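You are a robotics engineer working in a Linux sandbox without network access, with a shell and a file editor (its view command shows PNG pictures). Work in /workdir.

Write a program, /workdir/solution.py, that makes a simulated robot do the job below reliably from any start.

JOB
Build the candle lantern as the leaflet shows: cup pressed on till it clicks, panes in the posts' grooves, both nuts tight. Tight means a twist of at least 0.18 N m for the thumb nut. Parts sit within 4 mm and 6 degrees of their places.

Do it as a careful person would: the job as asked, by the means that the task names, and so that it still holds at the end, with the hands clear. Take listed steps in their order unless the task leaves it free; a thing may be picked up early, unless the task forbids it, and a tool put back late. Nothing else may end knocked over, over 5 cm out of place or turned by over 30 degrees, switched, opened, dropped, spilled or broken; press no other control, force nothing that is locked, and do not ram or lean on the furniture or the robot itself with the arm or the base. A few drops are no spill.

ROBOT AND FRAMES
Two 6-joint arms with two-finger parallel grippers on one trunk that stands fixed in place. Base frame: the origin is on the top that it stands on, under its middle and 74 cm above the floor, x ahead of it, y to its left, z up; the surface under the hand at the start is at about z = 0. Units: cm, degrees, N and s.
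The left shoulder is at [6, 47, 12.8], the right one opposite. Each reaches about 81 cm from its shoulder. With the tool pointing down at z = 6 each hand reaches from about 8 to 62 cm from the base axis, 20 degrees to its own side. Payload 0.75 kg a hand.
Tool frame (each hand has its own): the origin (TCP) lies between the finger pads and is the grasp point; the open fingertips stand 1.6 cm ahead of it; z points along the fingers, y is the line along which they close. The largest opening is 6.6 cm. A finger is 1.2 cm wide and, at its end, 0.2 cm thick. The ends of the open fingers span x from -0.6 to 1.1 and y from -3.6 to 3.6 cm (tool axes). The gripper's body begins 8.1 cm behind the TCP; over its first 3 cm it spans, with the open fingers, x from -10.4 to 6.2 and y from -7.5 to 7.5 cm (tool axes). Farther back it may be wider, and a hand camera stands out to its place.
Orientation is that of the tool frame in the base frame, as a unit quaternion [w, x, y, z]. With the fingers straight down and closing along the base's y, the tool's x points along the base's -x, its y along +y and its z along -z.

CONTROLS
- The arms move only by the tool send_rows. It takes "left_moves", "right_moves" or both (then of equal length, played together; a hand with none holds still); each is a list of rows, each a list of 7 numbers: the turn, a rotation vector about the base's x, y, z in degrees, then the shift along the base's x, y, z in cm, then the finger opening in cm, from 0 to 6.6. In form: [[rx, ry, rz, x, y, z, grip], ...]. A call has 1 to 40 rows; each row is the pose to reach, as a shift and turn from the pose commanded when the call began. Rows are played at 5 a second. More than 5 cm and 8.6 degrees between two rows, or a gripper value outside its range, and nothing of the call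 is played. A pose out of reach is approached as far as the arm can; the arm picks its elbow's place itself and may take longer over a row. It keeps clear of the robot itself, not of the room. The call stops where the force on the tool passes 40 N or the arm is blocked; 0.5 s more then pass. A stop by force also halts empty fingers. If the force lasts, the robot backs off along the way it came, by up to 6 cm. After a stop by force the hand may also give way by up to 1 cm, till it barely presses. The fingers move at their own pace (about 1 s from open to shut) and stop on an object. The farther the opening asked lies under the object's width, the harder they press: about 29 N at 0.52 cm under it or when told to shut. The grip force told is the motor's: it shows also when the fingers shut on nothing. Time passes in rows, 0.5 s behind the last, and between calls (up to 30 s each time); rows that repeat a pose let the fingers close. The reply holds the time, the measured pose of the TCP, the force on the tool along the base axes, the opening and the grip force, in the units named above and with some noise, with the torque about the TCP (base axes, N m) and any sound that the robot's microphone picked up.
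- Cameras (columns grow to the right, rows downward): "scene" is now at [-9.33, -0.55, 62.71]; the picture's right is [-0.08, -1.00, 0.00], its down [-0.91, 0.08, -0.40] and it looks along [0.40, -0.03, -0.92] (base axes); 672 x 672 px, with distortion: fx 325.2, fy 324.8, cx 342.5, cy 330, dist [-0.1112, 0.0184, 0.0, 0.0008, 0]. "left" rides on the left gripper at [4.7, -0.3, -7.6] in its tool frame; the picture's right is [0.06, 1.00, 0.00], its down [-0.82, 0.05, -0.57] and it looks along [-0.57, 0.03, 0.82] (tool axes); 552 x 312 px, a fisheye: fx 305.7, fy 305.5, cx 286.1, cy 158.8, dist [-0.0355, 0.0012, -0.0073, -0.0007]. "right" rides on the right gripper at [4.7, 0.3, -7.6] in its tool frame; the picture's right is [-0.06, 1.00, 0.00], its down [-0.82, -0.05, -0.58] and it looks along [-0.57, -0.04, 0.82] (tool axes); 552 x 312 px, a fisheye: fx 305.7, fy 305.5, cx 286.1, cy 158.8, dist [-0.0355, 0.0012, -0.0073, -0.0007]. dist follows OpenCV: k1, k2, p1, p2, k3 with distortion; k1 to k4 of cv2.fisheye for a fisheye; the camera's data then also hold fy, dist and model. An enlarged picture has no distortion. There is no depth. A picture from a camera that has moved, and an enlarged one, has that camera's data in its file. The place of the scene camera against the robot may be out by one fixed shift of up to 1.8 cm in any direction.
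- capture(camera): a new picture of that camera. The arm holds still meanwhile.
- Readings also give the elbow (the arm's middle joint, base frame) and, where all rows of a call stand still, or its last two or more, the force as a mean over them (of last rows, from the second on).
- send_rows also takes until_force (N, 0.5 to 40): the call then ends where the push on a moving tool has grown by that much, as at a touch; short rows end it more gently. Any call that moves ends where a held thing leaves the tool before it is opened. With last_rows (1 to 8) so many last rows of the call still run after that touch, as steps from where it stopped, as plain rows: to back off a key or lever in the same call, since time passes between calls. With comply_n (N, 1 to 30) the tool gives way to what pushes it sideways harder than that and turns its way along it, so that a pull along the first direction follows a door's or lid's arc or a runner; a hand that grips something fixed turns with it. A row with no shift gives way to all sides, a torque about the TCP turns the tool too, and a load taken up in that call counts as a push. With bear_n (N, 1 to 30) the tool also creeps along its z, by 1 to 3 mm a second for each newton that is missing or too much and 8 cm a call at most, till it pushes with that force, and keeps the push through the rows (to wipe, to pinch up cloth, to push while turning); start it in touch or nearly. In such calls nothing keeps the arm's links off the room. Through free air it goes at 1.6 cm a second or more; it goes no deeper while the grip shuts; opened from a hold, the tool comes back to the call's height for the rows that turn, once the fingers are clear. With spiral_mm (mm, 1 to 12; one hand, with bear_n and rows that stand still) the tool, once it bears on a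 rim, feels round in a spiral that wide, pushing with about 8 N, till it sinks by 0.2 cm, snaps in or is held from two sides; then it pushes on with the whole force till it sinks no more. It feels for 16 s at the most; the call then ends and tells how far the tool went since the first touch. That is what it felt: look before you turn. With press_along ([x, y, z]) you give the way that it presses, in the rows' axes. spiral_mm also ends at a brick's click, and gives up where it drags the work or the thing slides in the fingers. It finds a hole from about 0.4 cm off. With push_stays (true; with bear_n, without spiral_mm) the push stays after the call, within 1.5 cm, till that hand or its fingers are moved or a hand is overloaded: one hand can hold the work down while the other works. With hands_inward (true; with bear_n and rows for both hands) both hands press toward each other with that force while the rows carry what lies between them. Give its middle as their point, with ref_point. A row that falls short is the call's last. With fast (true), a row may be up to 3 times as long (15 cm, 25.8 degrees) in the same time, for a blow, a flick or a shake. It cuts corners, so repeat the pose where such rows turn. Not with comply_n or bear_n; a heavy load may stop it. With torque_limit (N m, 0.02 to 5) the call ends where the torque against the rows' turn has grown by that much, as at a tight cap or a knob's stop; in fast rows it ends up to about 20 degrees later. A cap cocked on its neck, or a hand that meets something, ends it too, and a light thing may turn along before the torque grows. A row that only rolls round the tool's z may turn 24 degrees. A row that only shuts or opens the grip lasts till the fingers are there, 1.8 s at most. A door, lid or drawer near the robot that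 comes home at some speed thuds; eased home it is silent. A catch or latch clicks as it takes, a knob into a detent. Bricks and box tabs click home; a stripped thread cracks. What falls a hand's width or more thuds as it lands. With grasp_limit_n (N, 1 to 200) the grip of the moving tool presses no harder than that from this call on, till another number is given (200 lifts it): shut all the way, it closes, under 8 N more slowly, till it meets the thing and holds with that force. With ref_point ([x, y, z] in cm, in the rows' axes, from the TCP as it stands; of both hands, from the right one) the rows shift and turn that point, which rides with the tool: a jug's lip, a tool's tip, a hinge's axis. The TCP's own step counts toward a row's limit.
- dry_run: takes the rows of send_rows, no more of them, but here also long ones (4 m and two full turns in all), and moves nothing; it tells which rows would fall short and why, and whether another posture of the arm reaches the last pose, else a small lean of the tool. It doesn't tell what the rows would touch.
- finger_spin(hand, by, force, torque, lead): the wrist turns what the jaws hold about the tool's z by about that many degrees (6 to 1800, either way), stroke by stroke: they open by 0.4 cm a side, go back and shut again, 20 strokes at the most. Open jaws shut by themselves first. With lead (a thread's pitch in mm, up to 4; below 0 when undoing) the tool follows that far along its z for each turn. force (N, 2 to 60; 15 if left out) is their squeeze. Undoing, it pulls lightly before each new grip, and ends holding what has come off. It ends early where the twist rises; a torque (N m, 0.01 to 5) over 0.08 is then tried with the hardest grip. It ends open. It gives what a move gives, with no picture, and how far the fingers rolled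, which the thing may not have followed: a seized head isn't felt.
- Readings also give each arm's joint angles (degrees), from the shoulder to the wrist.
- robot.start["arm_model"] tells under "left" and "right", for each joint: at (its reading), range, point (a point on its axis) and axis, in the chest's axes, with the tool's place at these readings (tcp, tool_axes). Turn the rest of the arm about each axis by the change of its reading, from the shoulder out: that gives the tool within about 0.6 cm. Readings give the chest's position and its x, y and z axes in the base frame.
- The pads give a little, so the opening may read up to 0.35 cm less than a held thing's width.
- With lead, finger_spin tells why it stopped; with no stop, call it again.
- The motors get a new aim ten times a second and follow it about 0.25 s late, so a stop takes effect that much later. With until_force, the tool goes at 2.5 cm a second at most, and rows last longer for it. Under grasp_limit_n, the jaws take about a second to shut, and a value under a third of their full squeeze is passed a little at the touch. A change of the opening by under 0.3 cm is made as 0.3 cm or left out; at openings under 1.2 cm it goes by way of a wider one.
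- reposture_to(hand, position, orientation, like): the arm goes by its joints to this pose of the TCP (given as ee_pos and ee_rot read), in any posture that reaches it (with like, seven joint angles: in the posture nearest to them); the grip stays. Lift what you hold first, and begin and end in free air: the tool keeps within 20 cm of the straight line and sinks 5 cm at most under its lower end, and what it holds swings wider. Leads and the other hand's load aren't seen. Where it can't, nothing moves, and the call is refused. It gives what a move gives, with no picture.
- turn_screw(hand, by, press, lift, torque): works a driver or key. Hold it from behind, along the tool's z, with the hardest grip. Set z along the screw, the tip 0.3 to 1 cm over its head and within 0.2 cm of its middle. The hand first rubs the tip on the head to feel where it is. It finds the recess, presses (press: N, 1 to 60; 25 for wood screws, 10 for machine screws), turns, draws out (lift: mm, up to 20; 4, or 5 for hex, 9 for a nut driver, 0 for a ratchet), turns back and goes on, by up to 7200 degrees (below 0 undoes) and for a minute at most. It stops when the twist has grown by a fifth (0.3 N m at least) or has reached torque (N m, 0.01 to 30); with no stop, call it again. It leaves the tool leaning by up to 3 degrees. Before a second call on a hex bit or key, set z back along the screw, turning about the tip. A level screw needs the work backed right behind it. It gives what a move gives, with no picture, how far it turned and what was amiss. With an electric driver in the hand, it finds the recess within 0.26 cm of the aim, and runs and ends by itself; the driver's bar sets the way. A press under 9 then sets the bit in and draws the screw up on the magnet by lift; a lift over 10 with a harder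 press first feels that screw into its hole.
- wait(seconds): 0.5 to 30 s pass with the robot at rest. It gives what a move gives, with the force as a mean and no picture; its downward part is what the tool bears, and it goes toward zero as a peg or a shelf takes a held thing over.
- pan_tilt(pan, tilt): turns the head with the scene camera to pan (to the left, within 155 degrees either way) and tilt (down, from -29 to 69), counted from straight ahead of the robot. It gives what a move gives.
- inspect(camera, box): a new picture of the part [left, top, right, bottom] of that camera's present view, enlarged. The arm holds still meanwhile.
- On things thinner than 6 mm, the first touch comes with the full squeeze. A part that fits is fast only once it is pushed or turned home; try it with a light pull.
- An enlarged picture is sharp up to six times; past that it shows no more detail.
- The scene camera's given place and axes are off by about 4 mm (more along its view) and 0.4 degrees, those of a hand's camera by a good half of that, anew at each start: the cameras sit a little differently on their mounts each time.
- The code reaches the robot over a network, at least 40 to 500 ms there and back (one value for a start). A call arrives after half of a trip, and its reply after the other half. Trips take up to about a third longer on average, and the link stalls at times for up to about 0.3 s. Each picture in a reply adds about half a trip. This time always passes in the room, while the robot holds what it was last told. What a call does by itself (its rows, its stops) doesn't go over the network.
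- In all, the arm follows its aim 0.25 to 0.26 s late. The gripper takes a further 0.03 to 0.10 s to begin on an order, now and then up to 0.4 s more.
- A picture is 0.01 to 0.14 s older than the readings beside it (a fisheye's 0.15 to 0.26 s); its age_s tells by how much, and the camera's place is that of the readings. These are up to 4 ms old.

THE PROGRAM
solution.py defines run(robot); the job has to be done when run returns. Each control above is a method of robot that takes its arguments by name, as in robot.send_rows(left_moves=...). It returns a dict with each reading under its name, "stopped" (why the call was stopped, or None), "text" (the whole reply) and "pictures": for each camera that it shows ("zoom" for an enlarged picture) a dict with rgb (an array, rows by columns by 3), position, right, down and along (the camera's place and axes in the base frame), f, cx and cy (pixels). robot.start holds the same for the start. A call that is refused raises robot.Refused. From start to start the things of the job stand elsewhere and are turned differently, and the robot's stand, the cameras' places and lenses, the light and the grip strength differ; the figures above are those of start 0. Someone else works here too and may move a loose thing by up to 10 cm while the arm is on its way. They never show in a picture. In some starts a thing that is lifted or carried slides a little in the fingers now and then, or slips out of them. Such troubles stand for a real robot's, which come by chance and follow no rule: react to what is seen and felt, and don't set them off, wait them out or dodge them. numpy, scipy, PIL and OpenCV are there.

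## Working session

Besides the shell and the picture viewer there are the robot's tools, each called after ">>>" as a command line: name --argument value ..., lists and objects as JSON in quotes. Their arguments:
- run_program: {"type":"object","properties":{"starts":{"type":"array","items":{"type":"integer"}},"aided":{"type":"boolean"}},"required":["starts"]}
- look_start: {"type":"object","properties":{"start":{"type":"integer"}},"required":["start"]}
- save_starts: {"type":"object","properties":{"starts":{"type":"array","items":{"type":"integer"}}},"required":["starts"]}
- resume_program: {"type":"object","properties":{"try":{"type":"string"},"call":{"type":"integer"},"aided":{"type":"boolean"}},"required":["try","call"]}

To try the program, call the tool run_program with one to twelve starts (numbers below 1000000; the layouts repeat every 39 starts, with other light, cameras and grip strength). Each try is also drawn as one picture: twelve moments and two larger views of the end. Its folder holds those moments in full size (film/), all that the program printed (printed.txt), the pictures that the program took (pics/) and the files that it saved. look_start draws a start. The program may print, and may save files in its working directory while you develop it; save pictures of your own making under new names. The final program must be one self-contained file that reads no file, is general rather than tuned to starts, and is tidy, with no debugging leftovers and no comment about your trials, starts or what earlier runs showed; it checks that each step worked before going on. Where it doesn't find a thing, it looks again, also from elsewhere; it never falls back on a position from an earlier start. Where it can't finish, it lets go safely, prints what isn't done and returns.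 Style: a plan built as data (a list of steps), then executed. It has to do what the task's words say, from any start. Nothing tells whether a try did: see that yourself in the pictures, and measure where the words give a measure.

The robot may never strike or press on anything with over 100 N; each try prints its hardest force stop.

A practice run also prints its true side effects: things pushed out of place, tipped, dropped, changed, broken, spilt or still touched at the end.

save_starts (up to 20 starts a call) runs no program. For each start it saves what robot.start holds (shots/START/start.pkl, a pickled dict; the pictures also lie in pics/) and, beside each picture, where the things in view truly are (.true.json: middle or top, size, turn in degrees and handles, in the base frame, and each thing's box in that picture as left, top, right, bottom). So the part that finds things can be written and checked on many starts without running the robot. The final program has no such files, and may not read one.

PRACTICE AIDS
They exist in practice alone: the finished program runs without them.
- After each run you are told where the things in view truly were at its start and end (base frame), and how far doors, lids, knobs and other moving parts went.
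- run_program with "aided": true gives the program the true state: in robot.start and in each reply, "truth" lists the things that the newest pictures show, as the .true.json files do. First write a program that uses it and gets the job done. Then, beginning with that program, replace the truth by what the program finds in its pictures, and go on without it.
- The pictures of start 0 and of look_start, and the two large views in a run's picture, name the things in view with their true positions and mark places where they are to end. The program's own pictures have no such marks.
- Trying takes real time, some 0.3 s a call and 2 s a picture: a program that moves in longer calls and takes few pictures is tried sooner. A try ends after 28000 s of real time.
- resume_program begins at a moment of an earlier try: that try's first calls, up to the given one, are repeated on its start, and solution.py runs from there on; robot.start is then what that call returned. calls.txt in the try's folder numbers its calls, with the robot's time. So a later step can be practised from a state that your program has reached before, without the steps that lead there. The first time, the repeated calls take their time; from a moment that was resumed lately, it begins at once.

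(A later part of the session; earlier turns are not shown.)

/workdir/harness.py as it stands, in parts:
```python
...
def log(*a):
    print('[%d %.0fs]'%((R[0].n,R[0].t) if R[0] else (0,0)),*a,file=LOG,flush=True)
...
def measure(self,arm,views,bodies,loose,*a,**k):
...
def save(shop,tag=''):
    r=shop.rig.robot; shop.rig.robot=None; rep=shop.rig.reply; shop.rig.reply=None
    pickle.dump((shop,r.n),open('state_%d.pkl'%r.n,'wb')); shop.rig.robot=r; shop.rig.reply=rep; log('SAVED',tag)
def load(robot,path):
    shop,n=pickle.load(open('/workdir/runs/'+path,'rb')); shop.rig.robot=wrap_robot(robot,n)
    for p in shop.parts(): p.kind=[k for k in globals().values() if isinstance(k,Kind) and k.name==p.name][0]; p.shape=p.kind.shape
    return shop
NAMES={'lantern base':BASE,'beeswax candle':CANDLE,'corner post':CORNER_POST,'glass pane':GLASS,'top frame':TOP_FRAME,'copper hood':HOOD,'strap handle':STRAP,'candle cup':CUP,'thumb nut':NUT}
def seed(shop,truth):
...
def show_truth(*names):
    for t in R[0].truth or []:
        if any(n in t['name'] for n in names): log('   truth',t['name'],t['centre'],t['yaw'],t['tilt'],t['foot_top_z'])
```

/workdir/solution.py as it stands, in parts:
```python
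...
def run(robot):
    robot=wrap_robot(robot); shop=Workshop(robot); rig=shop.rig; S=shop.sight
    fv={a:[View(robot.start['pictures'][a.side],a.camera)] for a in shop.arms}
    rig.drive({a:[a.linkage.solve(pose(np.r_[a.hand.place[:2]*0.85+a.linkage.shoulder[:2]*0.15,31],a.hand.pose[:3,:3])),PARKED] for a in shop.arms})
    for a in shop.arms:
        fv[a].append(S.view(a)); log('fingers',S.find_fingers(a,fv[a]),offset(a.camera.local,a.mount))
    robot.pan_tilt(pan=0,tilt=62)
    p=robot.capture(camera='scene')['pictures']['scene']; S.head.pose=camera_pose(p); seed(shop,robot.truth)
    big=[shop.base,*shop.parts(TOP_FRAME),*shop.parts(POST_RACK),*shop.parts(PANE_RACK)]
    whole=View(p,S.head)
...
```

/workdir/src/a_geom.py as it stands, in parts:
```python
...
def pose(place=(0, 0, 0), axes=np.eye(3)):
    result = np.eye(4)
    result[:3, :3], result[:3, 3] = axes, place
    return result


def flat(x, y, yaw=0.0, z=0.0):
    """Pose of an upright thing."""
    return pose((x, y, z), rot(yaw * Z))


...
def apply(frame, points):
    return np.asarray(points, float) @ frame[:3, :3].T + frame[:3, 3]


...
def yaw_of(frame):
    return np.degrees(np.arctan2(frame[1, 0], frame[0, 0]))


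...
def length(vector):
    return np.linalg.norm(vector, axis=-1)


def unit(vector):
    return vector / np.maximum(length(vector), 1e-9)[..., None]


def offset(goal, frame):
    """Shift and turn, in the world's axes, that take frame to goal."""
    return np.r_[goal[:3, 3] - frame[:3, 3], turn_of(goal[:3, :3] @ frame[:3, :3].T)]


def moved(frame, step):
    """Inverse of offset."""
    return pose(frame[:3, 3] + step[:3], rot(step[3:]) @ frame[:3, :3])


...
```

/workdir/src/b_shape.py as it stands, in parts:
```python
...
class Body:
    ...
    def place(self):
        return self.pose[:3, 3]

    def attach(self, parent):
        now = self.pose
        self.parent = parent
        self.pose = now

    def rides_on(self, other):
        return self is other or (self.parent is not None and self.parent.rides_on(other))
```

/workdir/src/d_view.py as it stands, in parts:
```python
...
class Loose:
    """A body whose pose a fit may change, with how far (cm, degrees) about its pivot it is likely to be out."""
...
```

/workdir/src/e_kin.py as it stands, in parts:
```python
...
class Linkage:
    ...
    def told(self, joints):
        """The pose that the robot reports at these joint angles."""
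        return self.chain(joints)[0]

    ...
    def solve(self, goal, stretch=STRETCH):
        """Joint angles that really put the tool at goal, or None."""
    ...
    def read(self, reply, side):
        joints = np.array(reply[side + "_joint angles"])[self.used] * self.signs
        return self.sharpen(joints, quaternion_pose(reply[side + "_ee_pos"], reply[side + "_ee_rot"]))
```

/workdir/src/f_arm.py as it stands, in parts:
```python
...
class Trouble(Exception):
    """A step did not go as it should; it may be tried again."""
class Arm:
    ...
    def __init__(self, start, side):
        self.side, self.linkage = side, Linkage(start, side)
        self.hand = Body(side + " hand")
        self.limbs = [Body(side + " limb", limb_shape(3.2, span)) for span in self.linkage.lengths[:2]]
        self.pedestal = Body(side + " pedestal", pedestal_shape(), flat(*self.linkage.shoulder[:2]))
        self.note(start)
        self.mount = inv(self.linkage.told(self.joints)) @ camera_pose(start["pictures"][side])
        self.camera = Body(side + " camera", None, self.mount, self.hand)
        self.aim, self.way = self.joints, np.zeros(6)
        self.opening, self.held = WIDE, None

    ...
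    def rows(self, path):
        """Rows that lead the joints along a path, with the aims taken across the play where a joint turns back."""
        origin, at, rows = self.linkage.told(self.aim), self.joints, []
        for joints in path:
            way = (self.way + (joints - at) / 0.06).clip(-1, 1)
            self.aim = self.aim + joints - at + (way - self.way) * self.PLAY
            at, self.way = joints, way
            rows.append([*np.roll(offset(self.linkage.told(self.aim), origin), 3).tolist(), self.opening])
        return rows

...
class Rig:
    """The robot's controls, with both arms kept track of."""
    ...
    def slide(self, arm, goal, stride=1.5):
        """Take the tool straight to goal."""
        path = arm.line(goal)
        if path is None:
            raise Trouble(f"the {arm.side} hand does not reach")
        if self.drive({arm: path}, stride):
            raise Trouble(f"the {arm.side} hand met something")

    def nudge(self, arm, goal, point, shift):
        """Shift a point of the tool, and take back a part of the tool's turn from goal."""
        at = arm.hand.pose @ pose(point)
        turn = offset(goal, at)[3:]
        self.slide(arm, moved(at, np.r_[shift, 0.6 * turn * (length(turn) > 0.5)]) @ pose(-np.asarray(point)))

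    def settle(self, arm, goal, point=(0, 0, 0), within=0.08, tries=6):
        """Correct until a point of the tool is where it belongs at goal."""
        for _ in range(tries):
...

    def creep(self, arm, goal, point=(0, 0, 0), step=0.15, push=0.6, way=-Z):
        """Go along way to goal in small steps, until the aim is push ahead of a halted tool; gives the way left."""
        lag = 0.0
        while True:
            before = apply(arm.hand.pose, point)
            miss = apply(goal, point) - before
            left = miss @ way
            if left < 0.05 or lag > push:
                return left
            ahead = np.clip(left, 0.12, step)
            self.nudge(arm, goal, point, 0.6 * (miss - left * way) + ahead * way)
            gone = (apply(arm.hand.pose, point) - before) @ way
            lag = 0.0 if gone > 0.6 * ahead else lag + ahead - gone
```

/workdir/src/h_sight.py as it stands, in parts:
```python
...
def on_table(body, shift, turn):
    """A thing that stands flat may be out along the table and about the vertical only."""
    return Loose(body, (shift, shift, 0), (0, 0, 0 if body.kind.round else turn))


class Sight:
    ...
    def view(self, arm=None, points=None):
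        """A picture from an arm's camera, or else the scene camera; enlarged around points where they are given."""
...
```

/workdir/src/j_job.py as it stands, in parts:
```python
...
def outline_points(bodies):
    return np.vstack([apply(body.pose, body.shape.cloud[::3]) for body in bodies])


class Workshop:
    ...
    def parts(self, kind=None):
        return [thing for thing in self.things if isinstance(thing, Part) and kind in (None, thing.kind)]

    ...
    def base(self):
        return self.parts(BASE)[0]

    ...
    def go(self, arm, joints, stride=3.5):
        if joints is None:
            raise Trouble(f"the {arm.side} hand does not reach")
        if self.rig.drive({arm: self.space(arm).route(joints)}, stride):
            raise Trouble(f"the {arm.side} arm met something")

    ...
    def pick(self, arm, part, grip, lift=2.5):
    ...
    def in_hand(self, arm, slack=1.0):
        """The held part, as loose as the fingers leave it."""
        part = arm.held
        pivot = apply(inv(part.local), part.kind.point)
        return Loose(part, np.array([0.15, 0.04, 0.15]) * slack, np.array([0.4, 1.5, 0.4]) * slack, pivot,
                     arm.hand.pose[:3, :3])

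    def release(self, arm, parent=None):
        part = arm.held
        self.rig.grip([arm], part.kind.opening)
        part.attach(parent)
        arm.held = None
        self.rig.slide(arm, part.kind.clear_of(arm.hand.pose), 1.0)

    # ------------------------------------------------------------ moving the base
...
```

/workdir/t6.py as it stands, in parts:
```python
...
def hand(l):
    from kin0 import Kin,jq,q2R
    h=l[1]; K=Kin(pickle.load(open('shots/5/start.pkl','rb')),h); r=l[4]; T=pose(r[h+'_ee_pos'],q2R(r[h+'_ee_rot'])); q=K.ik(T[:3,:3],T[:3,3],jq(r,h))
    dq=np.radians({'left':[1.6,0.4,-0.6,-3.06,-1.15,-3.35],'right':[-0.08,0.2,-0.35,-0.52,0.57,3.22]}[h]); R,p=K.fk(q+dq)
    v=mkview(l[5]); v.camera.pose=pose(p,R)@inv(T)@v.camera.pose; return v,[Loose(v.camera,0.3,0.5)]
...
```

>>> run_program --starts '[5]' --aided true

```text
start 5: the program crashed; ended at 127 s after 78 calls; force stops 1, the hardest at 48 N; side effects: lantern nut is still touched; picture: runs/016_start5/film.png
truly, at the start (base frame, cm): lantern base middle [31.1, -0.7, 9.5], turned -163.0 degrees; beeswax candle middle [14.0, -1.1, 3.5], turned 154.0 degrees; corner post middle [42.5, 30.4, 8.5], turned -90.0 degrees; glass pane middle [40.5, -24.4, 7.0], turned 0.0 degrees; corner post middle [42.5, 24.8, 8.5], turned 0.0 degrees; glass pane middle [40.5, -29.4, 7.0], turned 0.0 degrees; corner post middle [42.5, 19.2, 8.5], turned -90.0 degrees; glass pane middle [40.5, -34.6, 7.0], turned 0.0 degrees; corner post middle [42.5, 13.6, 8.5], turned 180.0 degrees; glass pane middle [40.5, -39.4, 7.0], turned 0.0 degrees; top frame middle [13.7, 26.9, 0.8], turned -157.0 degrees; copper hood middle [24.9, -26.6, 2.8], turned 123.0 degrees; strap handle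 middle [29.8, -45.3, 3.8], turned -92.0 degrees; candle cup middle [12.7, -19.2, 1.7], turned 74.0 degrees; thumb nut middle [24.4, -13.4, 0.8], turned 17.0 degrees; thumb nut middle [43.1, -49.9, 0.8], turned 27.0 degrees
truly, at the end (base frame, cm): lantern base middle [31.1, -0.7, 9.5], turned -163.0 degrees; beeswax candle middle [24.3, -19.2, 3.5], turned -150.0 degrees; corner post middle [42.5, 30.4, 8.5], turned -90.0 degrees; glass pane middle [40.5, -24.4, 7.0], turned 0.0 degrees; corner post middle [42.5, 24.8, 8.5], turned 0.0 degrees; glass pane middle [40.5, -29.4, 7.0], turned 0.0 degrees; corner post middle [42.5, 19.2, 8.5], turned -90.0 degrees; glass pane middle [40.5, -34.6, 7.0], turned 0.0 degrees; corner post middle [42.5, 13.6, 8.5], turned 180.0 degrees; glass pane middle [40.5, -39.4, 7.0], turned 0.0 degrees; top frame middle [13.7, 26.9, 0.8], turned -157.0 degrees; copper hood middle [24.9, -26.6, 2.8], turned 123.0 degrees; strap handle middle [29.8, -45.3, 3.8], turned -92.0 degrees; candle cup middle [12.7, -19.2, 1.7], turned 74.0 degrees; thumb nut middle [18.2, -32.8, 0.8], turned -15.0 degrees; thumb nut middle [43.1, -49.9, 0.8], turned 27.0 degrees
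Traceback (most recent call last):
  File "solution.py", line 30, in run
    rig.slide(arm,shifted(tool,0.8*Z)); log('left',rig.creep(arm,shifted(tool,-1*Z),step=0.25),fmt(part.pose),arm.force)
                                                   ~~~~~~~~~^^^^^^^^^^^^^^^^^^^^^^^^^^^^^^^^^^
  File "/workdir/src/f_arm.py", line 128, in creep
    self.nudge(arm, goal, point, 0.6 * (miss - left * way) + ahead * way)
    ~~~~~~~~~~^^^^^^^^^^^^^^^^^^^^^^^^^^^^^^^^^^^^^^^^^^^^^^^^^^^^^^^^^^^
  File "/workdir/src/f_arm.py", line 108, in nudge
    self.slide(arm, moved(at, np.r_[shift, 0.6 * turn * (length(turn) > 0.5)]) @ pose(-np.asarray(point)))
    ~~~~~~~~~~^^^^^^^^^^^^^^^^^^^^^^^^^^^^^^^^^^^^^^^^^^^^^^^^^^^^^^^^^^^^^^^^^^^^^^^^^^^^^^^^^^^^^^^^^^^^
  File "/workdir/src/f_arm.py", line 102, in slide
    raise Trouble(f"the {arm.side} hand met something")
dev.Trouble: the right hand met something
```

```bash
cd /workdir && tail -n +39 runs/016_start5/log.txt | cut -c1-220
```

```text
[11 10s] look l OK base 0.89/246 | hand [-0.46 -1.    0.03  0.82 -3.92 -4.57] | base [ 0.  0.  0. -0.  0. -0.] 0.2s
[13 14s] look l OK base 0.87/224 | hand [ 0.11 -0.06 -0.06 -0.36  0.1   0.04] | base [-0.01  0.    0.    0.   -0.   -0.01] 0.2s
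[15 20s] look l OK base 0.84/233 | hand [-0.01  0.07 -0.03 -0.13  0.03 -0.04] | base [ 0. -0.  0.  0.  0.  0.] 0.2s
[17 24s] look l OK base 0.89/206 | hand [ 0.03  0.04  0.02 -0.05 -0.03 -0.01] | base [-0.01 -0.01 -0.    0.   -0.    0.  ] 0.2s
[19 30s] look l OK frame 0.91/222 | hand [ 0.02 -0.07 -0.01 -0.29 -0.19 -0.01] | frame [-0.02  0.03 -0.   -0.   -0.    0.01] 0.2s
[21 34s] look l OK frame 0.92/230 | hand [ 0.06  0.08 -0.07  0.25  0.01 -0.02] | frame [-0.01 -0.02  0.   -0.   -0.   -0.01] 0.2s
[22 40s] [-0.5  -0.1   0.13  2.87 -1.74  3.67 -0.26  0.15 -0.05  0.06 -1.12 -0.6   0.02  0.16 -0.11 -0.12 -0.02 -0.05 -0.   -0.08  0.12  0.05  0.02  0.01 -0.03  0.07 -0.05 -0.01] [0.46 0.43 0.45 0.18 0.31 0.43 0.28 0.5  
[24 44s] look r OK base 0.84/254 | hand [-0.11 -0.43  0.25 -0.52  0.4  -2.64] | base [ 0.  0. -0.  0. -0.  0.] 0.2s
[26 47s] look r OK base 0.87/228 | hand [-0.08  0.1  -0.13 -0.09 -0.24 -0.1 ] | base [ 0.01 -0.01  0.    0.    0.    0.  ] 0.2s
[28 53s] look r OK base 0.87/223 | hand [ 0.08 -0.02  0.02  0.05 -0.04 -0.11] | base [-0.01  0.01  0.   -0.   -0.    0.02] 0.2s
[30 57s] look r OK base 0.90/228 | hand [-0.05 -0.02 -0.02  0.06  0.18  0.1 ] | base [ 0.01  0.    0.   -0.   -0.   -0.02] 0.2s
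[32 62s] look r OK pane rack 0.77/108 | hand [ 0.09 -0.08  0.03 -0.14  0.07 -0.06] | pane rack [-0.01  0.01  0.   -0.   -0.    0.01] 0.1s
[34 66s] look r OK pane rack 0.61/118 | hand [ 0.01 -0.01 -0.02  0.04  0.04  0.02] | pane rack [-0.  0.  0. -0. -0. -0.] 0.1s
[35 69s] [ 0.34  0.11 -0.3  -0.71  0.7   3.18  0.01 -0.02  0.04 -0.03 -0.07 -0.36  0.07  0.21  0.26  0.09 -0.04 -0.01 -0.    0.05  0.12  0.04  0.01 -0.01 -0.01  0.    0.02 -0.02] [0.47 0.52 0.53 0.18 0.36 0.45 0.33 0.5  
[35 69s] SAVED calibrated
[35 69s] way 1.2755587545842177 right 0.374251127243042
[37 74s] look r OK candle 0.83/54 | hand [-0.   -0.01 -0.07  0.04 -0.01 -0.01] | candle [-0.   -0.04  0.   -0.    0.    0.  ] 0.1s
[39 76s] look r OK candle 0.85/66 | hand [ 0.01  0.   -0.05  0.03  0.03 -0.01] | candle [-0.01 -0.01  0.   -0.   -0.   -0.  ] 0.1s
[45 85s] width 1.93 (13.48 -1.39 2.13 y153.8 l0.5)
[46 85s] look - OK candle 0.76/72 | hand  | candle [ 0.03  0.   -0.05 -0.03 -0.04  0.  ] 0.1s
[46 85s]    truth beeswax candle [13.9, -1.0, 5.6] 154.0 1 [2.1, 9.1]
[46 85s]    truth candle cup [12.7, -19.2, 1.7] 74.0 0 [0.0, 3.4]
[48 90s] look - OK candle 0.81/72 | hand  | candle [-0.    0.01  0.    0.28  0.03 -0.01] 0.1s
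[48 90s]    truth beeswax candle [24.1, -19.3, 6.5] -150.0 1 [3.0, 10.1]
[48 90s]    truth candle cup [12.7, -19.2, 1.7] 74.0 0 [0.0, 3.4]
[54 97s] left 1.0225955578818935 (24.08 -19.26 0.02 y-150.0 l0.9) [-0.2  0.3 19.2]
[57 102s] look r OK candle 0.79/68 | hand [ 0.01  0.02 -0.05  0.06  0.   -0.  ] | candle [-0.02 -0.08  0.   -0.    0.   -0.  ] 0.2s
[57 102s]    truth beeswax candle [24.3, -19.2, 3.5] -150.0 0 [0.0, 7.0]
[57 102s]    truth candle cup [12.7, -19.2, 1.7] 74.0 0 [0.0, 3.4]
[57 102s] (24.06 -19.31 0.03 y-150.0 l1.0)
[57 102s] way 1.3520105577507198 right 0.357241153717041
[59 104s] look r OK nut 0.80/69 | hand [-0.   -0.01  0.08  0.01 -0.02  0.01] | nut [ 0.06  0.05 -0.   -0.    0.   -0.  ] 0.1s
[62 106s] look r OK nut 0.84/78 | hand [-0.   -0.02  0.06  0.   -0.02  0.  ] | nut [ 0.    0.01 -0.   -0.    0.   -0.  ] 0.2s
[67 114s] width 2.42 (24.10 -13.66 2.43 y17.2 l0.4)
[68 114s] look - OK nut 0.80/75 | hand  | nut [ 0.03  0.06 -0.02  0.5  -0.04  0.  ] 0.1s
[68 114s]    truth thumb nut [24.4, -13.4, 3.2] 17.0 0 [2.4, 4.0]
[68 114s]    truth thumb nut [43.1, -49.9, 0.8] 27.0 0 [0.0, 1.6]
[70 118s] look - OK nut 0.80/75 | hand  | nut [ 0.01  0.01 -0.02 -0.21  0.22  0.  ] 0.1s
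[70 118s]    truth thumb nut [18.1, -32.5, 3.7] -15.0 0 [2.9, 4.5]
[70 118s]    truth thumb nut [43.1, -49.9, 0.8] 27.0 0 [0.0, 1.6]
[78 127s] STOPPED stopped in row 3 (right hand): the force on the tool passed its limit at 48 N (the readings are from after the stop); the commanded pose is now the measured one
[78 127s] EXTRA ['stops so far: 1, the hardest at 48 N', 'stopped in row 3 (right hand): the force on the tool passed its limit at 48 N (the readings are from after the stop); the commanded pose is now the measured one']
```

```bash
cd /workdir && python - <<'EOF'
s=open('src/f_arm.py').read()
i=s.index("    def creep(")
s=s[:i]+'''    def creep(self, arm, goal, point=(0, 0, 0), step=0.15, push=8.0, way=-Z):
        """Go along way to goal in small steps, or till the resistance has grown by push; gives the way left."""
        free = []
        while True:
            before = apply(arm.hand.pose, point)
            miss = apply(goal, point) - before
            left, resistance = miss @ way, -arm.force @ way
            if left < 0.05 or resistance > np.median(free or [resistance]) + push:
                return left
            ahead = np.clip(left, 0.12, step)
            self.nudge(arm, goal, point, 0.6 * (miss - left * way) + ahead * way)
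            if not free or (apply(arm.hand.pose, point) - before) @ way > 0.6 * ahead:
                free.append(-arm.force @ way)
'''
open('src/f_arm.py','w').write(s)
s=open('harness.py').read()
s+='''
_nudge=Rig.nudge
VERBOSE=[0]
def nudge(self,arm,goal,point,shift):
    b=apply(arm.hand.pose,point); _nudge(self,arm,goal,point,shift); a=apply(arm.hand.pose,point)
    if VERBOSE[0]: log('   nudge',shift,'gone',a-b,'miss',apply(goal,point)-a,offset(goal,arm.hand.pose)[3:],'F',arm.force)
Rig.nudge=nudge
'''
open('harness.py','w').write(s)
b=open('runs/014_start5/solution.py').read().replace('011_start5','016_start5').replace("S=shop.sight","S=shop.sight; VERBOSE[0]=1")
open('solution.py','w').write(b)
EOF
```

```text
(no output)
```

>>> resume_program --try "016_start5" --call 35 --aided true

```text
start 5: the program ran to its end; ended at 173 s after 68 calls; force stops 0; side effects: none; picture: runs/017_start5/film.png
truly, at the start (base frame, cm): lantern base middle [31.1, -0.7, 9.5], turned -163.0 degrees; beeswax candle middle [14.0, -1.1, 3.5], turned 154.0 degrees; corner post middle [42.5, 30.4, 8.5], turned -90.0 degrees; glass pane middle [40.5, -24.4, 7.0], turned 0.0 degrees; corner post middle [42.5, 24.8, 8.5], turned 0.0 degrees; glass pane middle [40.5, -29.4, 7.0], turned 0.0 degrees; corner post middle [42.5, 19.2, 8.5], turned -90.0 degrees; glass pane middle [40.5, -34.6, 7.0], turned 0.0 degrees; corner post middle [42.5, 13.6, 8.5], turned 180.0 degrees; glass pane middle [40.5, -39.4, 7.0], turned 0.0 degrees; top frame middle [13.7, 26.9, 0.8], turned -157.0 degrees; copper hood middle [24.9, -26.6, 2.8], turned 123.0 degrees; strap handle middle [29.8, -45.3, 3.8], turned -92.0 degrees; candle cup middle [12.7, -19.2,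 1.7], turned 74.0 degrees; thumb nut middle [24.4, -13.4, 0.8], turned 17.0 degrees; thumb nut middle [43.1, -49.9, 0.8], turned 27.0 degrees
truly, at the end (base frame, cm): lantern base middle [21.3, 4.3, 9.5], turned -150.0 degrees; beeswax candle middle [24.3, -19.3, 3.5], turned -150.0 degrees; corner post middle [42.5, 30.4, 8.5], turned -90.0 degrees; glass pane middle [40.5, -24.4, 7.0], turned 0.0 degrees; corner post middle [42.5, 24.8, 8.5], turned 0.0 degrees; glass pane middle [40.5, -29.4, 7.0], turned 0.0 degrees; corner post middle [42.5, 19.2, 8.5], turned -90.0 degrees; glass pane middle [40.5, -34.6, 7.0], turned 0.0 degrees; corner post middle [42.5, 13.6, 8.5], turned 180.0 degrees; glass pane middle [40.5, -39.4, 7.0], turned 0.0 degrees; top frame middle [13.7, 26.9, 0.8], turned -157.0 degrees; copper hood middle [24.9, -26.6, 2.8], turned 123.0 degrees; strap handle middle [29.8, -45.3, 3.8], turned -92.0 degrees; candle cup middle [12.7, -19.2, 1.7], turned 74.0 degrees; thumb nut middle [18.2, -32.7, 0.8], turned 0.0 degrees; thumb nut middle [43.1, -49.9, 0.8], turned 27.0 degrees
```

```bash
cd /workdir && grep -v truth runs/017_start5/log.txt | cut -c1-200
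```

```text
[35 0s] way 1.2755587545842177 right 0.44059324264526367
[37 74s] look r OK candle 0.85/53 | hand [-0.   -0.01 -0.07  0.02 -0.01 -0.01] | candle [ 0.03 -0.05  0.   -0.    0.    0.  ] 0.2s
[39 77s]    nudge [-0.06  0.1   0.08] gone [0.02 0.11 0.22] miss [-0.11  0.04 -0.1 ] [ 0.1  -0.05  0.26] F [ -1.9 -11.2  -0.9]
[40 77s] look r OK candle 0.84/66 | hand [ 0.01 -0.01 -0.06  0.02  0.02 -0.01] | candle [-0.03  0.    0.   -0.   -0.   -0.  ] 0.2s
[42 81s]    nudge [ 0.06 -0.02 -0.4 ] gone [-0.03 -0.09 -0.37] miss [ 0.13  0.06 -0.51] [-0.03  0.25  0.21] F [0.3 1.6 3.1]
[43 82s]    nudge [ 0.08  0.04 -0.4 ] gone [ 0.19  0.08 -0.4 ] miss [-0.06 -0.02 -0.11] [-0.05  0.25  0.21] F [-1.1  1.4  4.5]
[44 84s]    nudge [-0.03 -0.01 -0.12] gone [-0.   -0.06 -0.15] miss [-0.06  0.04  0.04] [-0.03  0.25  0.21] F [0.5 2.7 3.5]
[46 87s] width 1.93 (13.64 -1.49 2.20 y153.9 l0.3)
[47 87s] look - OK candle 0.78/73 | hand  | candle [ 0.03 -0.   -0.04  0.17  0.04 -0.  ] 0.1s
[49 91s] look - OK candle 0.76/73 | hand  | candle [-0.    0.    0.01  0.32  0.03 -0.01] 0.1s
[51 94s]    nudge [ 0.06 -0.03 -0.25] gone [ 0.03  0.01 -0.36] miss [ 0.07 -0.07 -1.46] [-0.08 -0.15 -0.26] F [-0.1  0.9  3.6]
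[52 95s]    nudge [ 0.04 -0.04 -0.25] gone [ 0.01 -0.06 -0.24] miss [ 0.06 -0.01 -1.22] [-0.09 -0.16 -0.27] F [0.2 1.  3.8]
[53 96s]    nudge [ 0.04 -0.01 -0.25] gone [ 0.13 -0.04 -0.15] miss [-0.07  0.03 -1.07] [-0.16 -0.09 -0.27] F [-0.6  0.8  7.8]
[54 97s]    nudge [-0.04  0.02 -0.25] gone [ 0.01  0.01 -0.01] miss [-0.08  0.02 -1.06] [-0.19 -0.07 -0.27] F [-0.1  0.3 16.4]
[54 97s] left 1.055295630541731 (24.07 -19.47 0.06 y-149.7 l0.5) [-0.1  0.3 16.4]
[57 101s] look r OK candle 0.58/65 | hand [-0.01 -0.03 -0.08  0.09  0.01 -0.01] | candle [ 0.03  0.08  0.   -0.    0.    0.  ] 0.1s
[57 101s] (24.04 -19.44 -0.30 y-149.9 l0.3)
[57 101s] way 1.3411260797831146 right 0.2843763828277588
[59 104s] look r OK nut 0.83/69 | hand [-0.   -0.    0.08  0.01 -0.02  0.01] | nut [ 0.05  0.02 -0.   -0.    0.   -0.  ] 0.1s
[61 106s]    nudge [0.09 0.09 0.02] gone [ 0.13  0.08 -0.01] miss [-0.    0.04  0.04] [-0.16 -0.03  0.2 ] F [-4.1 -5.5 -0.4]
[62 106s] look r OK nut 0.84/76 | hand [-0.01 -0.    0.07  0.02 -0.02  0.  ] | nut [ 0.02 -0.01 -0.   -0.    0.   -0.  ] 0.2s
[64 109s]    nudge [-0.03 -0.02 -0.4 ] gone [ 0.02  0.   -0.45] miss [-0.07 -0.04 -0.42] [-0.28  0.18  0.04] F [0.6 1.4 4.3]
[65 110s]    nudge [-0.04 -0.02 -0.4 ] gone [-0.1   0.02 -0.39] miss [ 0.03 -0.06 -0.03] [-0.3   0.17  0.19] F [1.5 0.6 3.9]
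[67 114s] width 2.35 (24.10 -13.65 2.46 y17.1 l0.2)
[68 114s] look - OK nut 0.84/74 | hand  | nut [ 0.02  0.02 -0.05  0.28 -0.1  -0.  ] 0.1s
[70 117s] look - OK nut 0.82/74 | hand  | nut [ 0.01  0.01 -0.03  0.09 -0.09 -0.01] 0.1s
[72 120s]    nudge [ 0.01  0.02 -0.25] gone [ 0.07  0.04 -0.23] miss [-0.06 -0.01 -1.69] [ 0.01 -0.01 -0.12] F [0.4 0.2 4.7]
[73 121s]    nudge [-0.04 -0.   -0.25] gone [-0.04 -0.02 -0.21] miss [-0.02  0.01 -1.48] [ 0.01 -0.03 -0.13] F [0.9 0.1 3.5]
[74 122s]    nudge [-0.01  0.01 -0.25] gone [-0.07 -0.08 -0.21] miss [ 0.05  0.09 -1.26] [ 0.01 -0.03 -0.14] F [0.6 0.6 4. ]
[75 123s]    nudge [ 0.03  0.06 -0.25] gone [ 0.05  0.06 -0.23] miss [ 0.    0.03 -1.03] [ 0.01 -0.03 -0.13] F [-1.8 -3.  15.1]
[75 123s] left 1.0346614832554692 (18.01 -33.02 0.01 y0.1 l0.1) [-1.8 -3.  15.1]
[78 126s] look r OK nut 0.86/76 | hand [-0.01 -0.01 -0.07 -0.03 -0.   -0.  ] | nut [ 0.03  0.03  0.    0.   -0.   -0.  ] 0.1s
[78 126s] (18.00 -33.04 -0.15 y0.1 l0.2)
[79 130s] SAVED cleared
[81 135s] look l OK base 0.71/30 | hand [-0.   -0.    0.01 -0.01  0.   -0.  ] | base [ 0.05 -0.01 -0.    0.    0.    0.05] 0.1s
[83 139s] look r OK base 0.83/132 | hand [ 0.   -0.   -0.01  0.04 -0.04 -0.  ] | base [-0.01  0.02  0.   -0.    0.   -0.05] 0.2s
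[84 139s] look l OK base 0.67/31 | hand [-0.01 -0.    0.01  0.01 -0.02 -0.  ] | base [ 0.03  0.01 -0.   -0.    0.    0.07] 0.1s
[86 143s]    nudge [-0.28 -0.12 -0.01] gone [-0.28 -0.16 -0.21] miss [-0.12 -0.01  0.19] [-0.27  0.37 -0.08] F [  9.4 -10.    1.9]
[87 144s]    nudge [-0.08 -0.01  0.13] gone [-0.1   0.04 -0.02] miss [-0.02 -0.05  0.22] [-0.51  0.2  -0.02] F [ 5.6 -5.  -2.4]
[88 145s]    nudge [-0.01 -0.04  0.15] gone [-0.02 -0.05  0.14] miss [ 0.   -0.    0.08] [-0.14  0.1  -0.15] F [ 4.8 -6.5 -2.3]
[89 145s] look r OK base 0.82/136 | hand [ 0.   -0.   -0.01  0.03 -0.02  0.  ] | base [-0.01  0.    0.   -0.    0.   -0.1 ] 0.2s
[91 148s]    nudge [-0.11 -0.06 -0.04] gone [0.   0.03 0.02] miss [-0.16 -0.11 -0.08] [-0.18 -0.23  0.21] F [2.3 6.5 1. ]
[92 150s]    nudge [-0.11 -0.08 -0.05] gone [-0.07 -0.03 -0.06] miss [-0.09 -0.08 -0.02] [-0.05 -0.4   0.27] F [5.  9.2 1.1]
[93 151s]    nudge [-0.06 -0.06 -0.01] gone [-0.12 -0.08 -0.17] miss [0.03 0.   0.15] [ 0.12 -0.35  0.32] F [4.2 9.  1.5]
[103 173s] look - OK base 0.88/423 | hand  | base [-0.14  0.02 -0.    0.    0.    0.41] 0.3s
[103 173s] (20.86 4.02 -0.00 y-149.6 l0.0)
[103 173s] SAVED carried
```

```bash
cd /workdir
python - <<'EOF'
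s=open('src/f_arm.py').read()
s=s.replace('''        self.aim, self.way = self.joints, np.zeros(6)
        self.opening''','''        self.aim, self.way, self.excess = self.joints, np.zeros(6), 0.0
        self.opening''')
s=s.replace('''        origin, at, rows = self.linkage.told(self.aim), self.joints, []
''','''        origin, at, rows = self.linkage.told(self.aim), self.joints, []
        self.aim, self.excess = self.aim - self.excess, 0.0
''')
s=s.replace('''        turn = offset(goal, at)[3:]
        self.slide(arm, moved(at, np.r_[shift, 0.6 * turn * (length(turn) > 0.5)]) @ pose(-np.asarray(point)))
''','''        turn = offset(goal, at)[3:]
        roll = (turn @ at[:3, 2]) * at[:3, 2]
        turn = turn * (length(turn - roll) > 0.5) + roll * (length(turn - roll) <= 0.5) * (length(roll) > 0.12)
        self.slide(arm, moved(at, np.r_[shift, 0.6 * turn]) @ pose(-np.asarray(point)))
''')
i=s.index("    def creep(")
s=s[:i]+'''    def creep(self, arm, goal, point=(0, 0, 0), step=0.15, push=7.0, way=-Z):
        """Go along way to goal in small steps, or till the resistance has grown by push; gives the way left."""
        free, lead = [], arm.aim - arm.joints
        while True:
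            before = apply(arm.hand.pose, point)
            miss = apply(goal, point) - before
            left = miss @ way
            if free and -arm.force @ way > np.median(free) + push:
                arm.excess = arm.aim - arm.joints - lead
                return left
            if left < 0.06:
                return left
            ahead = np.clip(left, 0.12, step)
            self.nudge(arm, goal, point, 0.6 * (miss - left * way) + ahead * way)
            if not free or (apply(arm.hand.pose, point) - before) @ way > 0.6 * ahead:
                free.append(-arm.force @ way)
                if free[-1] < np.median(free) + 2:
                    lead = arm.aim - arm.joints
'''
open('src/f_arm.py','w').write(s)
s=open('src/j_job.py').read()
s=s.replace('''        self.rig.grip([arm], part.kind.opening)
        part.attach(parent)
        arm.held = None
''','''        part.attach(parent)
        arm.held = None
        self.rig.grip([arm], part.kind.opening)
''')
open('src/j_job.py','w').write(s)
EOF
cat > src/k_build.py <<'EOF'


# ---------------------------------------------------------------- the plan

class Step:
    """One part to put in: its seat on the base, and the heights over the seat at which it has to find its way in."""

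    def __init__(self, name, kind, seat, entries, guides=(), finish="rest"):
        self.name, self.kind, self.seat, self.entries = name, kind, seat, entries
        self.guides = guides  # earlier steps, each with a point of its part that leads this one
        self.finish = finish
        self.part = None


def make_plan():
    top = BOARD + POST
    posts = [Step(f"post {k + 1}", CORNER_POST, flat(a * SOCKET, b * SOCKET, 180 + 90 * k, BOARD), [TENON])
             for k, (a, b) in enumerate(CORNERS)]
    panes = [Step(f"pane {k + 1}", GLASS, flat(0, 0, 90 * k) @ flat(0, SOCKET, 0, BOARD), [POST + TENON, POST],
                  [(posts[k], (0.7, 0, POST)), (posts[(k + 1) % 4], (0, 0.7, POST))]) for k in range(4)]
    frame = Step("top frame", TOP_FRAME, flat(0, 0, 0, top), [ROD_TOP - top, TENON])
    return [
        Step("cup", CUP, flat(0, 0, 0, BOARD), [0.7], finish="click"),
        Step("candle", CANDLE, flat(0, 0, 0, BOARD + 1.4), [2.0]),
        *posts, *panes, frame,
        Step("hood", HOOD, flat(0, 0, 0, top + FRAME - 0.8), [0.8], [(frame, 3 * X), (frame, -3 * X)]),
        Step("strap", STRAP, flat(0, 0, 0, top + FRAME), [ROD_TOP - top - FRAME]),
        *[Step(f"nut {k + 1}", NUT, flat(x, 0, 0, top + FRAME + 0.25), [ROD_TOP - top - FRAME - 0.25], finish="screw")
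          for k, x in enumerate((ROD, -ROD))]]


PROBES = 0.09 * np.array([(0, 0, 0), (0, 0, 0), (0, 1, 0), (0, -1, 0), (1, 0, 0), (-1, 0, 0), (1, 1, 0), (-1, -1, 0)])


class Builder(Workshop):

    def assembly(self):
        return [part for part in self.parts() if part.rides_on(self.base)]

    def seat_of(self, step):
        """The step's seat in the room, shifted and turned along with the parts that lead into it."""
        seat = step.seat
        if step.guides:
            drawn = np.array([apply(guide.seat @ guide.turn, point) for guide, point in step.guides])
            found = np.array([apply(guide.part.local, point) for guide, point in step.guides])
            turn = np.degrees(np.cross(unit(drawn[1] - drawn[0]), unit(found[1] - found[0]))[2])
            seat = moved(seat, np.r_[(found - drawn).mean(0)[:2], 0, 0, 0, turn])
        return self.base.pose @ seat @ step.turn

    def look_at_work(self, arm, part, slack, around):
        """Fit a part, held or put in, and the lantern to pictures from the hand and from the head."""
        others = [other for other in self.assembly() if other is not part]
        views = [self.sight.view(arm), self.sight.view(None, around)]
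        loose = [self.in_hand(arm, slack) if part is arm.held else Loose(part, 0.15 * slack, 1.5 * slack),
                 on_table(self.base, 0.15 * slack, 0.5 * slack),
                 *[Loose(other, (0.03, 0.03, 0.02), (0.1, 0.1, 1.5 if other.kind is CORNER_POST else 0.2))
                   for other in others if other.kind in (CORNER_POST, TOP_FRAME)]]
        if not self.sight.measure(arm, views, [part, *others], loose, least=0.4):
            raise Trouble(f"the {part.name} is not where it should be")

    def insert(self, arm, step):
        rig, part = self.rig, arm.held

        def tool(height, shift=np.zeros(3)):
            return self.seat_of(step) @ pose(shift + height * Z) @ inv(part.local)

        def look(slack):
            around = np.vstack([outline_points([part]), outline_points([self.base])])
            self.look_at_work(arm, part, slack, around)

        self.go(arm, arm.linkage.solve(tool(step.entries[0] + 1.2)))
        look(1.0)
        rig.slide(arm, tool(step.entries[0] + 0.7), 0.5)
        for entry in step.entries:
            for probe in PROBES:
                rig.creep(arm, tool(entry + 0.5), part.local[:3, 3], 0.4)
                look(0.4)
                left = rig.creep(arm, tool(entry - 0.45, probe), part.local[:3, 3])
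                log('entry', entry, left, offset(part.pose, self.seat_of(step)))
                if left < 0.15:
                    break
                rig.slide(arm, tool(entry + 0.7), 0.5)
            else:
                raise Trouble(f"the {part.name} does not go in")
        rig.creep(arm, tool(0.5), part.local[:3, 3], 0.8, 12)
        left = rig.creep(arm, tool(-0.6), part.local[:3, 3], 0.2, 7 if step.finish == "rest" else 26)
        log('seated', left - 0.6, offset(part.pose, self.seat_of(step)))

    def install(self, step):
        placed = self.assembly()
        ways = [(*way, part) for part in self.parts(step.kind) if part not in placed
                for way in self.ways(part, [self.base.pose @ step.seat], step.entries[0] + 1.2)[:1]]
        cost, arm, grip, goal, part = min(ways, key=lambda way: way[0])
        log('WAY', step.name, arm.side, cost)
        step.turn = inv(self.base.pose @ step.seat) @ goal
        self.pick(arm, part, grip, 2.5 if part.parent is None else 3.5)
        self.insert(arm, step)
        self.release(arm, self.base)
        step.part = part
        self.look_at_work(arm, part, 1.0, outline_points([self.base]))
        log('DONE', step.name, offset(part.pose, self.seat_of(step)))
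EOF
cat > solution.py <<'EOF'
import sys; sys.path.insert(0,'/workdir')
from harness import *
def run(robot):
    shop=load(robot,'017_start5/state_103.pkl'); rig=shop.rig; S=shop.sight; VERBOSE[0]=1
    shop.__class__=Builder; shop.plan=make_plan()
    for a in shop.arms: a.excess=0
    for p in shop.parts():
        if p.parent is None: p.pose=flat(*p.place[:2],yaw_of(p.pose))
    for step in shop.plan[:2]:
        shop.install(step); show_truth('base',step.kind.name); save(shop)
EOF
echo "dev.log=log" >> harness.py
```

```text
(no output)
```

>>> resume_program --try "017_start5" --call 68 --aided true

```text
start 5: the program crashed; ended at 115 s after 1 calls; force stops 1, the hardest at 40 N; side effects: none; picture: runs/018_start5/film.png
truly, at the start (base frame, cm): lantern base middle [31.1, -0.7, 9.5], turned -163.0 degrees; beeswax candle middle [14.0, -1.1, 3.5], turned 154.0 degrees; corner post middle [42.5, 30.4, 8.5], turned -90.0 degrees; glass pane middle [40.5, -24.4, 7.0], turned 0.0 degrees; corner post middle [42.5, 24.8, 8.5], turned 0.0 degrees; glass pane middle [40.5, -29.4, 7.0], turned 0.0 degrees; corner post middle [42.5, 19.2, 8.5], turned -90.0 degrees; glass pane middle [40.5, -34.6, 7.0], turned 0.0 degrees; corner post middle [42.5, 13.6, 8.5], turned 180.0 degrees; glass pane middle [40.5, -39.4, 7.0], turned 0.0 degrees; top frame middle [13.7, 26.9, 0.8], turned -157.0 degrees; copper hood middle [24.9, -26.6, 2.8], turned 123.0 degrees; strap handle middle [29.8, -45.3, 3.8], turned -92.0 degrees; candle cup middle [12.7, -19.2, 1.7], turned 74.0 degrees; thumb nut middle [24.4, -13.4, 0.8], turned 17.0 degrees; thumb nut middle [43.1, -49.9, 0.8], turned 27.0 degrees
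truly, at the end (base frame, cm): lantern base middle [31.5, 0.0, 9.5], turned -163.0 degrees; beeswax candle middle [24.3, -19.3, 3.5], turned -150.0 degrees; corner post middle [42.5, 30.4, 8.5], turned -90.0 degrees; glass pane middle [40.5, -24.4, 7.0], turned 0.0 degrees; corner post middle [42.5, 24.8, 8.5], turned 0.0 degrees; glass pane middle [40.5, -29.4, 7.0], turned 0.0 degrees; corner post middle [42.5, 19.2, 8.5], turned -90.0 degrees; glass pane middle [40.5, -34.6, 7.0], turned 0.0 degrees; corner post middle [42.5, 13.6, 8.5], turned 180.0 degrees; glass pane middle [40.5, -39.4, 7.0], turned 0.0 degrees; top frame middle [13.7, 26.9, 0.8], turned -157.0 degrees; copper hood middle [24.9, -26.6, 2.8], turned 123.0 degrees; strap handle middle [29.8, -45.3, 3.8], turned -92.0 degrees; candle cup middle [12.7, -19.2, 1.7], turned 74.0 degrees; thumb nut middle [24.6, -13.1, 0.8], turned 18.0 degrees; leaflet middle [65.3, -10.3, 13.3], turned -84.0 degrees
Traceback (most recent call last):
  File "solution.py", line 10, in run
    shop.install(step); show_truth('base',step.kind.name); save(shop)
    ~~~~~~~~~~~~^^^^^^
  File "/workdir/src/k_build.py", line 96, in install
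    self.pick(arm, part, grip, 2.5 if part.parent is None else 3.5)
    ~~~~~~~~~^^^^^^^^^^^^^^^^^^^^^^^^^^^^^^^^^^^^^^^^^^^^^^^^^^^^^^
  File "/workdir/src/j_job.py", line 131, in pick
    self.go(arm, arm.linkage.solve(kind.clear_of(part.pose @ grip, 1.5)) if joints is None else joints)
    ~~~~~~~^^^^^^^^^^^^^^^^^^^^^^^^^^^^^^^^^^^^^^^^^^^^^^^^^^^^^^^^^^^^^^^^^^^^^^^^^^^^^^^^^^^^^^^^^^^^
  File "/workdir/src/j_job.py", line 45, in go
    raise Trouble(f"the {arm.side} arm met something")
dev.Trouble: the right arm met something
```

```bash
cd /workdir && tail -3 runs/017_start5/calls.txt; head -3 runs/017_start5/calls.txt; cat runs/018_start5/log.txt | cut -c1-200
```

```text
101 168.4 s send_rows
102 173.2 s send_rows
103 173.3 s inspect
1 2.8 s send_rows
2 2.8 s capture
3 3.1 s capture
[103 0s] WAY cup right 1.1820184393501156
[104 115s] STOPPED stopped in row 3 (right hand): the force on the tool passed its limit at 40 N (the readings are from after the stop); the commanded pose is now the measured one
[104 115s] EXTRA ['stops so far: 1, the hardest at 40 N', 'stopped in row 3 (right hand): the force on the tool passed its limit at 40 N (the readings are from after the stop); the commanded pose is n
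```

```bash
cd /workdir && python - <<'EOF'
s=open('harness.py').read()
s=s.replace("    for p in shop.parts(): p.kind=","""    for a in shop.arms:
        if a.side+'_ee_pos' in robot.start: assert np.abs(a.linkage.read(robot.start,a.side)-a.joints).max()<1,'wrong call'
    for p in shop.parts(): p.kind=""")
s=s.replace("    return shop\nNAMES","""    if hasattr(shop,'plan'):
        new=make_plan()
        for a,b in zip(new,shop.plan): a.__dict__.update({k:v for k,v in b.__dict__.items() if k in('part','turn')})
        shop.plan=new
    return shop
NAMES""")
open('harness.py','w').write(s)
EOF
```

```text
(no output)
```

>>> resume_program --try "017_start5" --call 103 --aided true

```text
start 5: the program ran to its end; ended at 308 s after 117 calls; force stops 0; side effects: none; picture: runs/019_start5/film.png
truly, at the start (base frame, cm): lantern base middle [31.1, -0.7, 9.5], turned -163.0 degrees; beeswax candle middle [14.0, -1.1, 3.5], turned 154.0 degrees; corner post middle [42.5, 30.4, 8.5], turned -90.0 degrees; glass pane middle [40.5, -24.4, 7.0], turned 0.0 degrees; corner post middle [42.5, 24.8, 8.5], turned 0.0 degrees; glass pane middle [40.5, -29.4, 7.0], turned 0.0 degrees; corner post middle [42.5, 19.2, 8.5], turned -90.0 degrees; glass pane middle [40.5, -34.6, 7.0], turned 0.0 degrees; corner post middle [42.5, 13.6, 8.5], turned 180.0 degrees; glass pane middle [40.5, -39.4, 7.0], turned 0.0 degrees; top frame middle [13.7, 26.9, 0.8], turned -157.0 degrees; copper hood middle [24.9, -26.6, 2.8], turned 123.0 degrees; strap handle middle [29.8, -45.3, 3.8], turned -92.0 degrees; candle cup middle [12.7, -19.2, 1.7], turned 74.0 degrees; thumb nut middle [24.4, -13.4, 0.8], turned 17.0 degrees; thumb nut middle [43.1,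 -49.9, 0.8], turned 27.0 degrees
truly, at the end (base frame, cm): lantern base middle [21.1, 4.2, 9.5], turned -150.0 degrees; beeswax candle middle [21.2, 4.2, 7.1], turned -164.0 degrees; corner post middle [42.5, 30.4, 8.5], turned -90.0 degrees; glass pane middle [40.5, -24.4, 7.0], turned 0.0 degrees; corner post middle [42.5, 24.8, 8.5], turned 0.0 degrees; glass pane middle [40.5, -29.4, 7.0], turned 0.0 degrees; corner post middle [42.5, 19.2, 8.5], turned -90.0 degrees; glass pane middle [40.5, -34.6, 7.0], turned 0.0 degrees; corner post middle [42.5, 13.6, 8.5], turned 180.0 degrees; glass pane middle [40.5, -39.4, 7.0], turned 0.0 degrees; top frame middle [13.7, 26.9, 0.8], turned -157.0 degrees; copper hood middle [24.9, -26.6, 2.8], turned 123.0 degrees; strap handle middle [29.8, -45.3, 3.8], turned -92.0 degrees; candle cup middle [21.1, 4.2, 3.9], turned 75.0 degrees; thumb nut middle [18.2, -32.7, 0.8], turned 0.0 degrees
```

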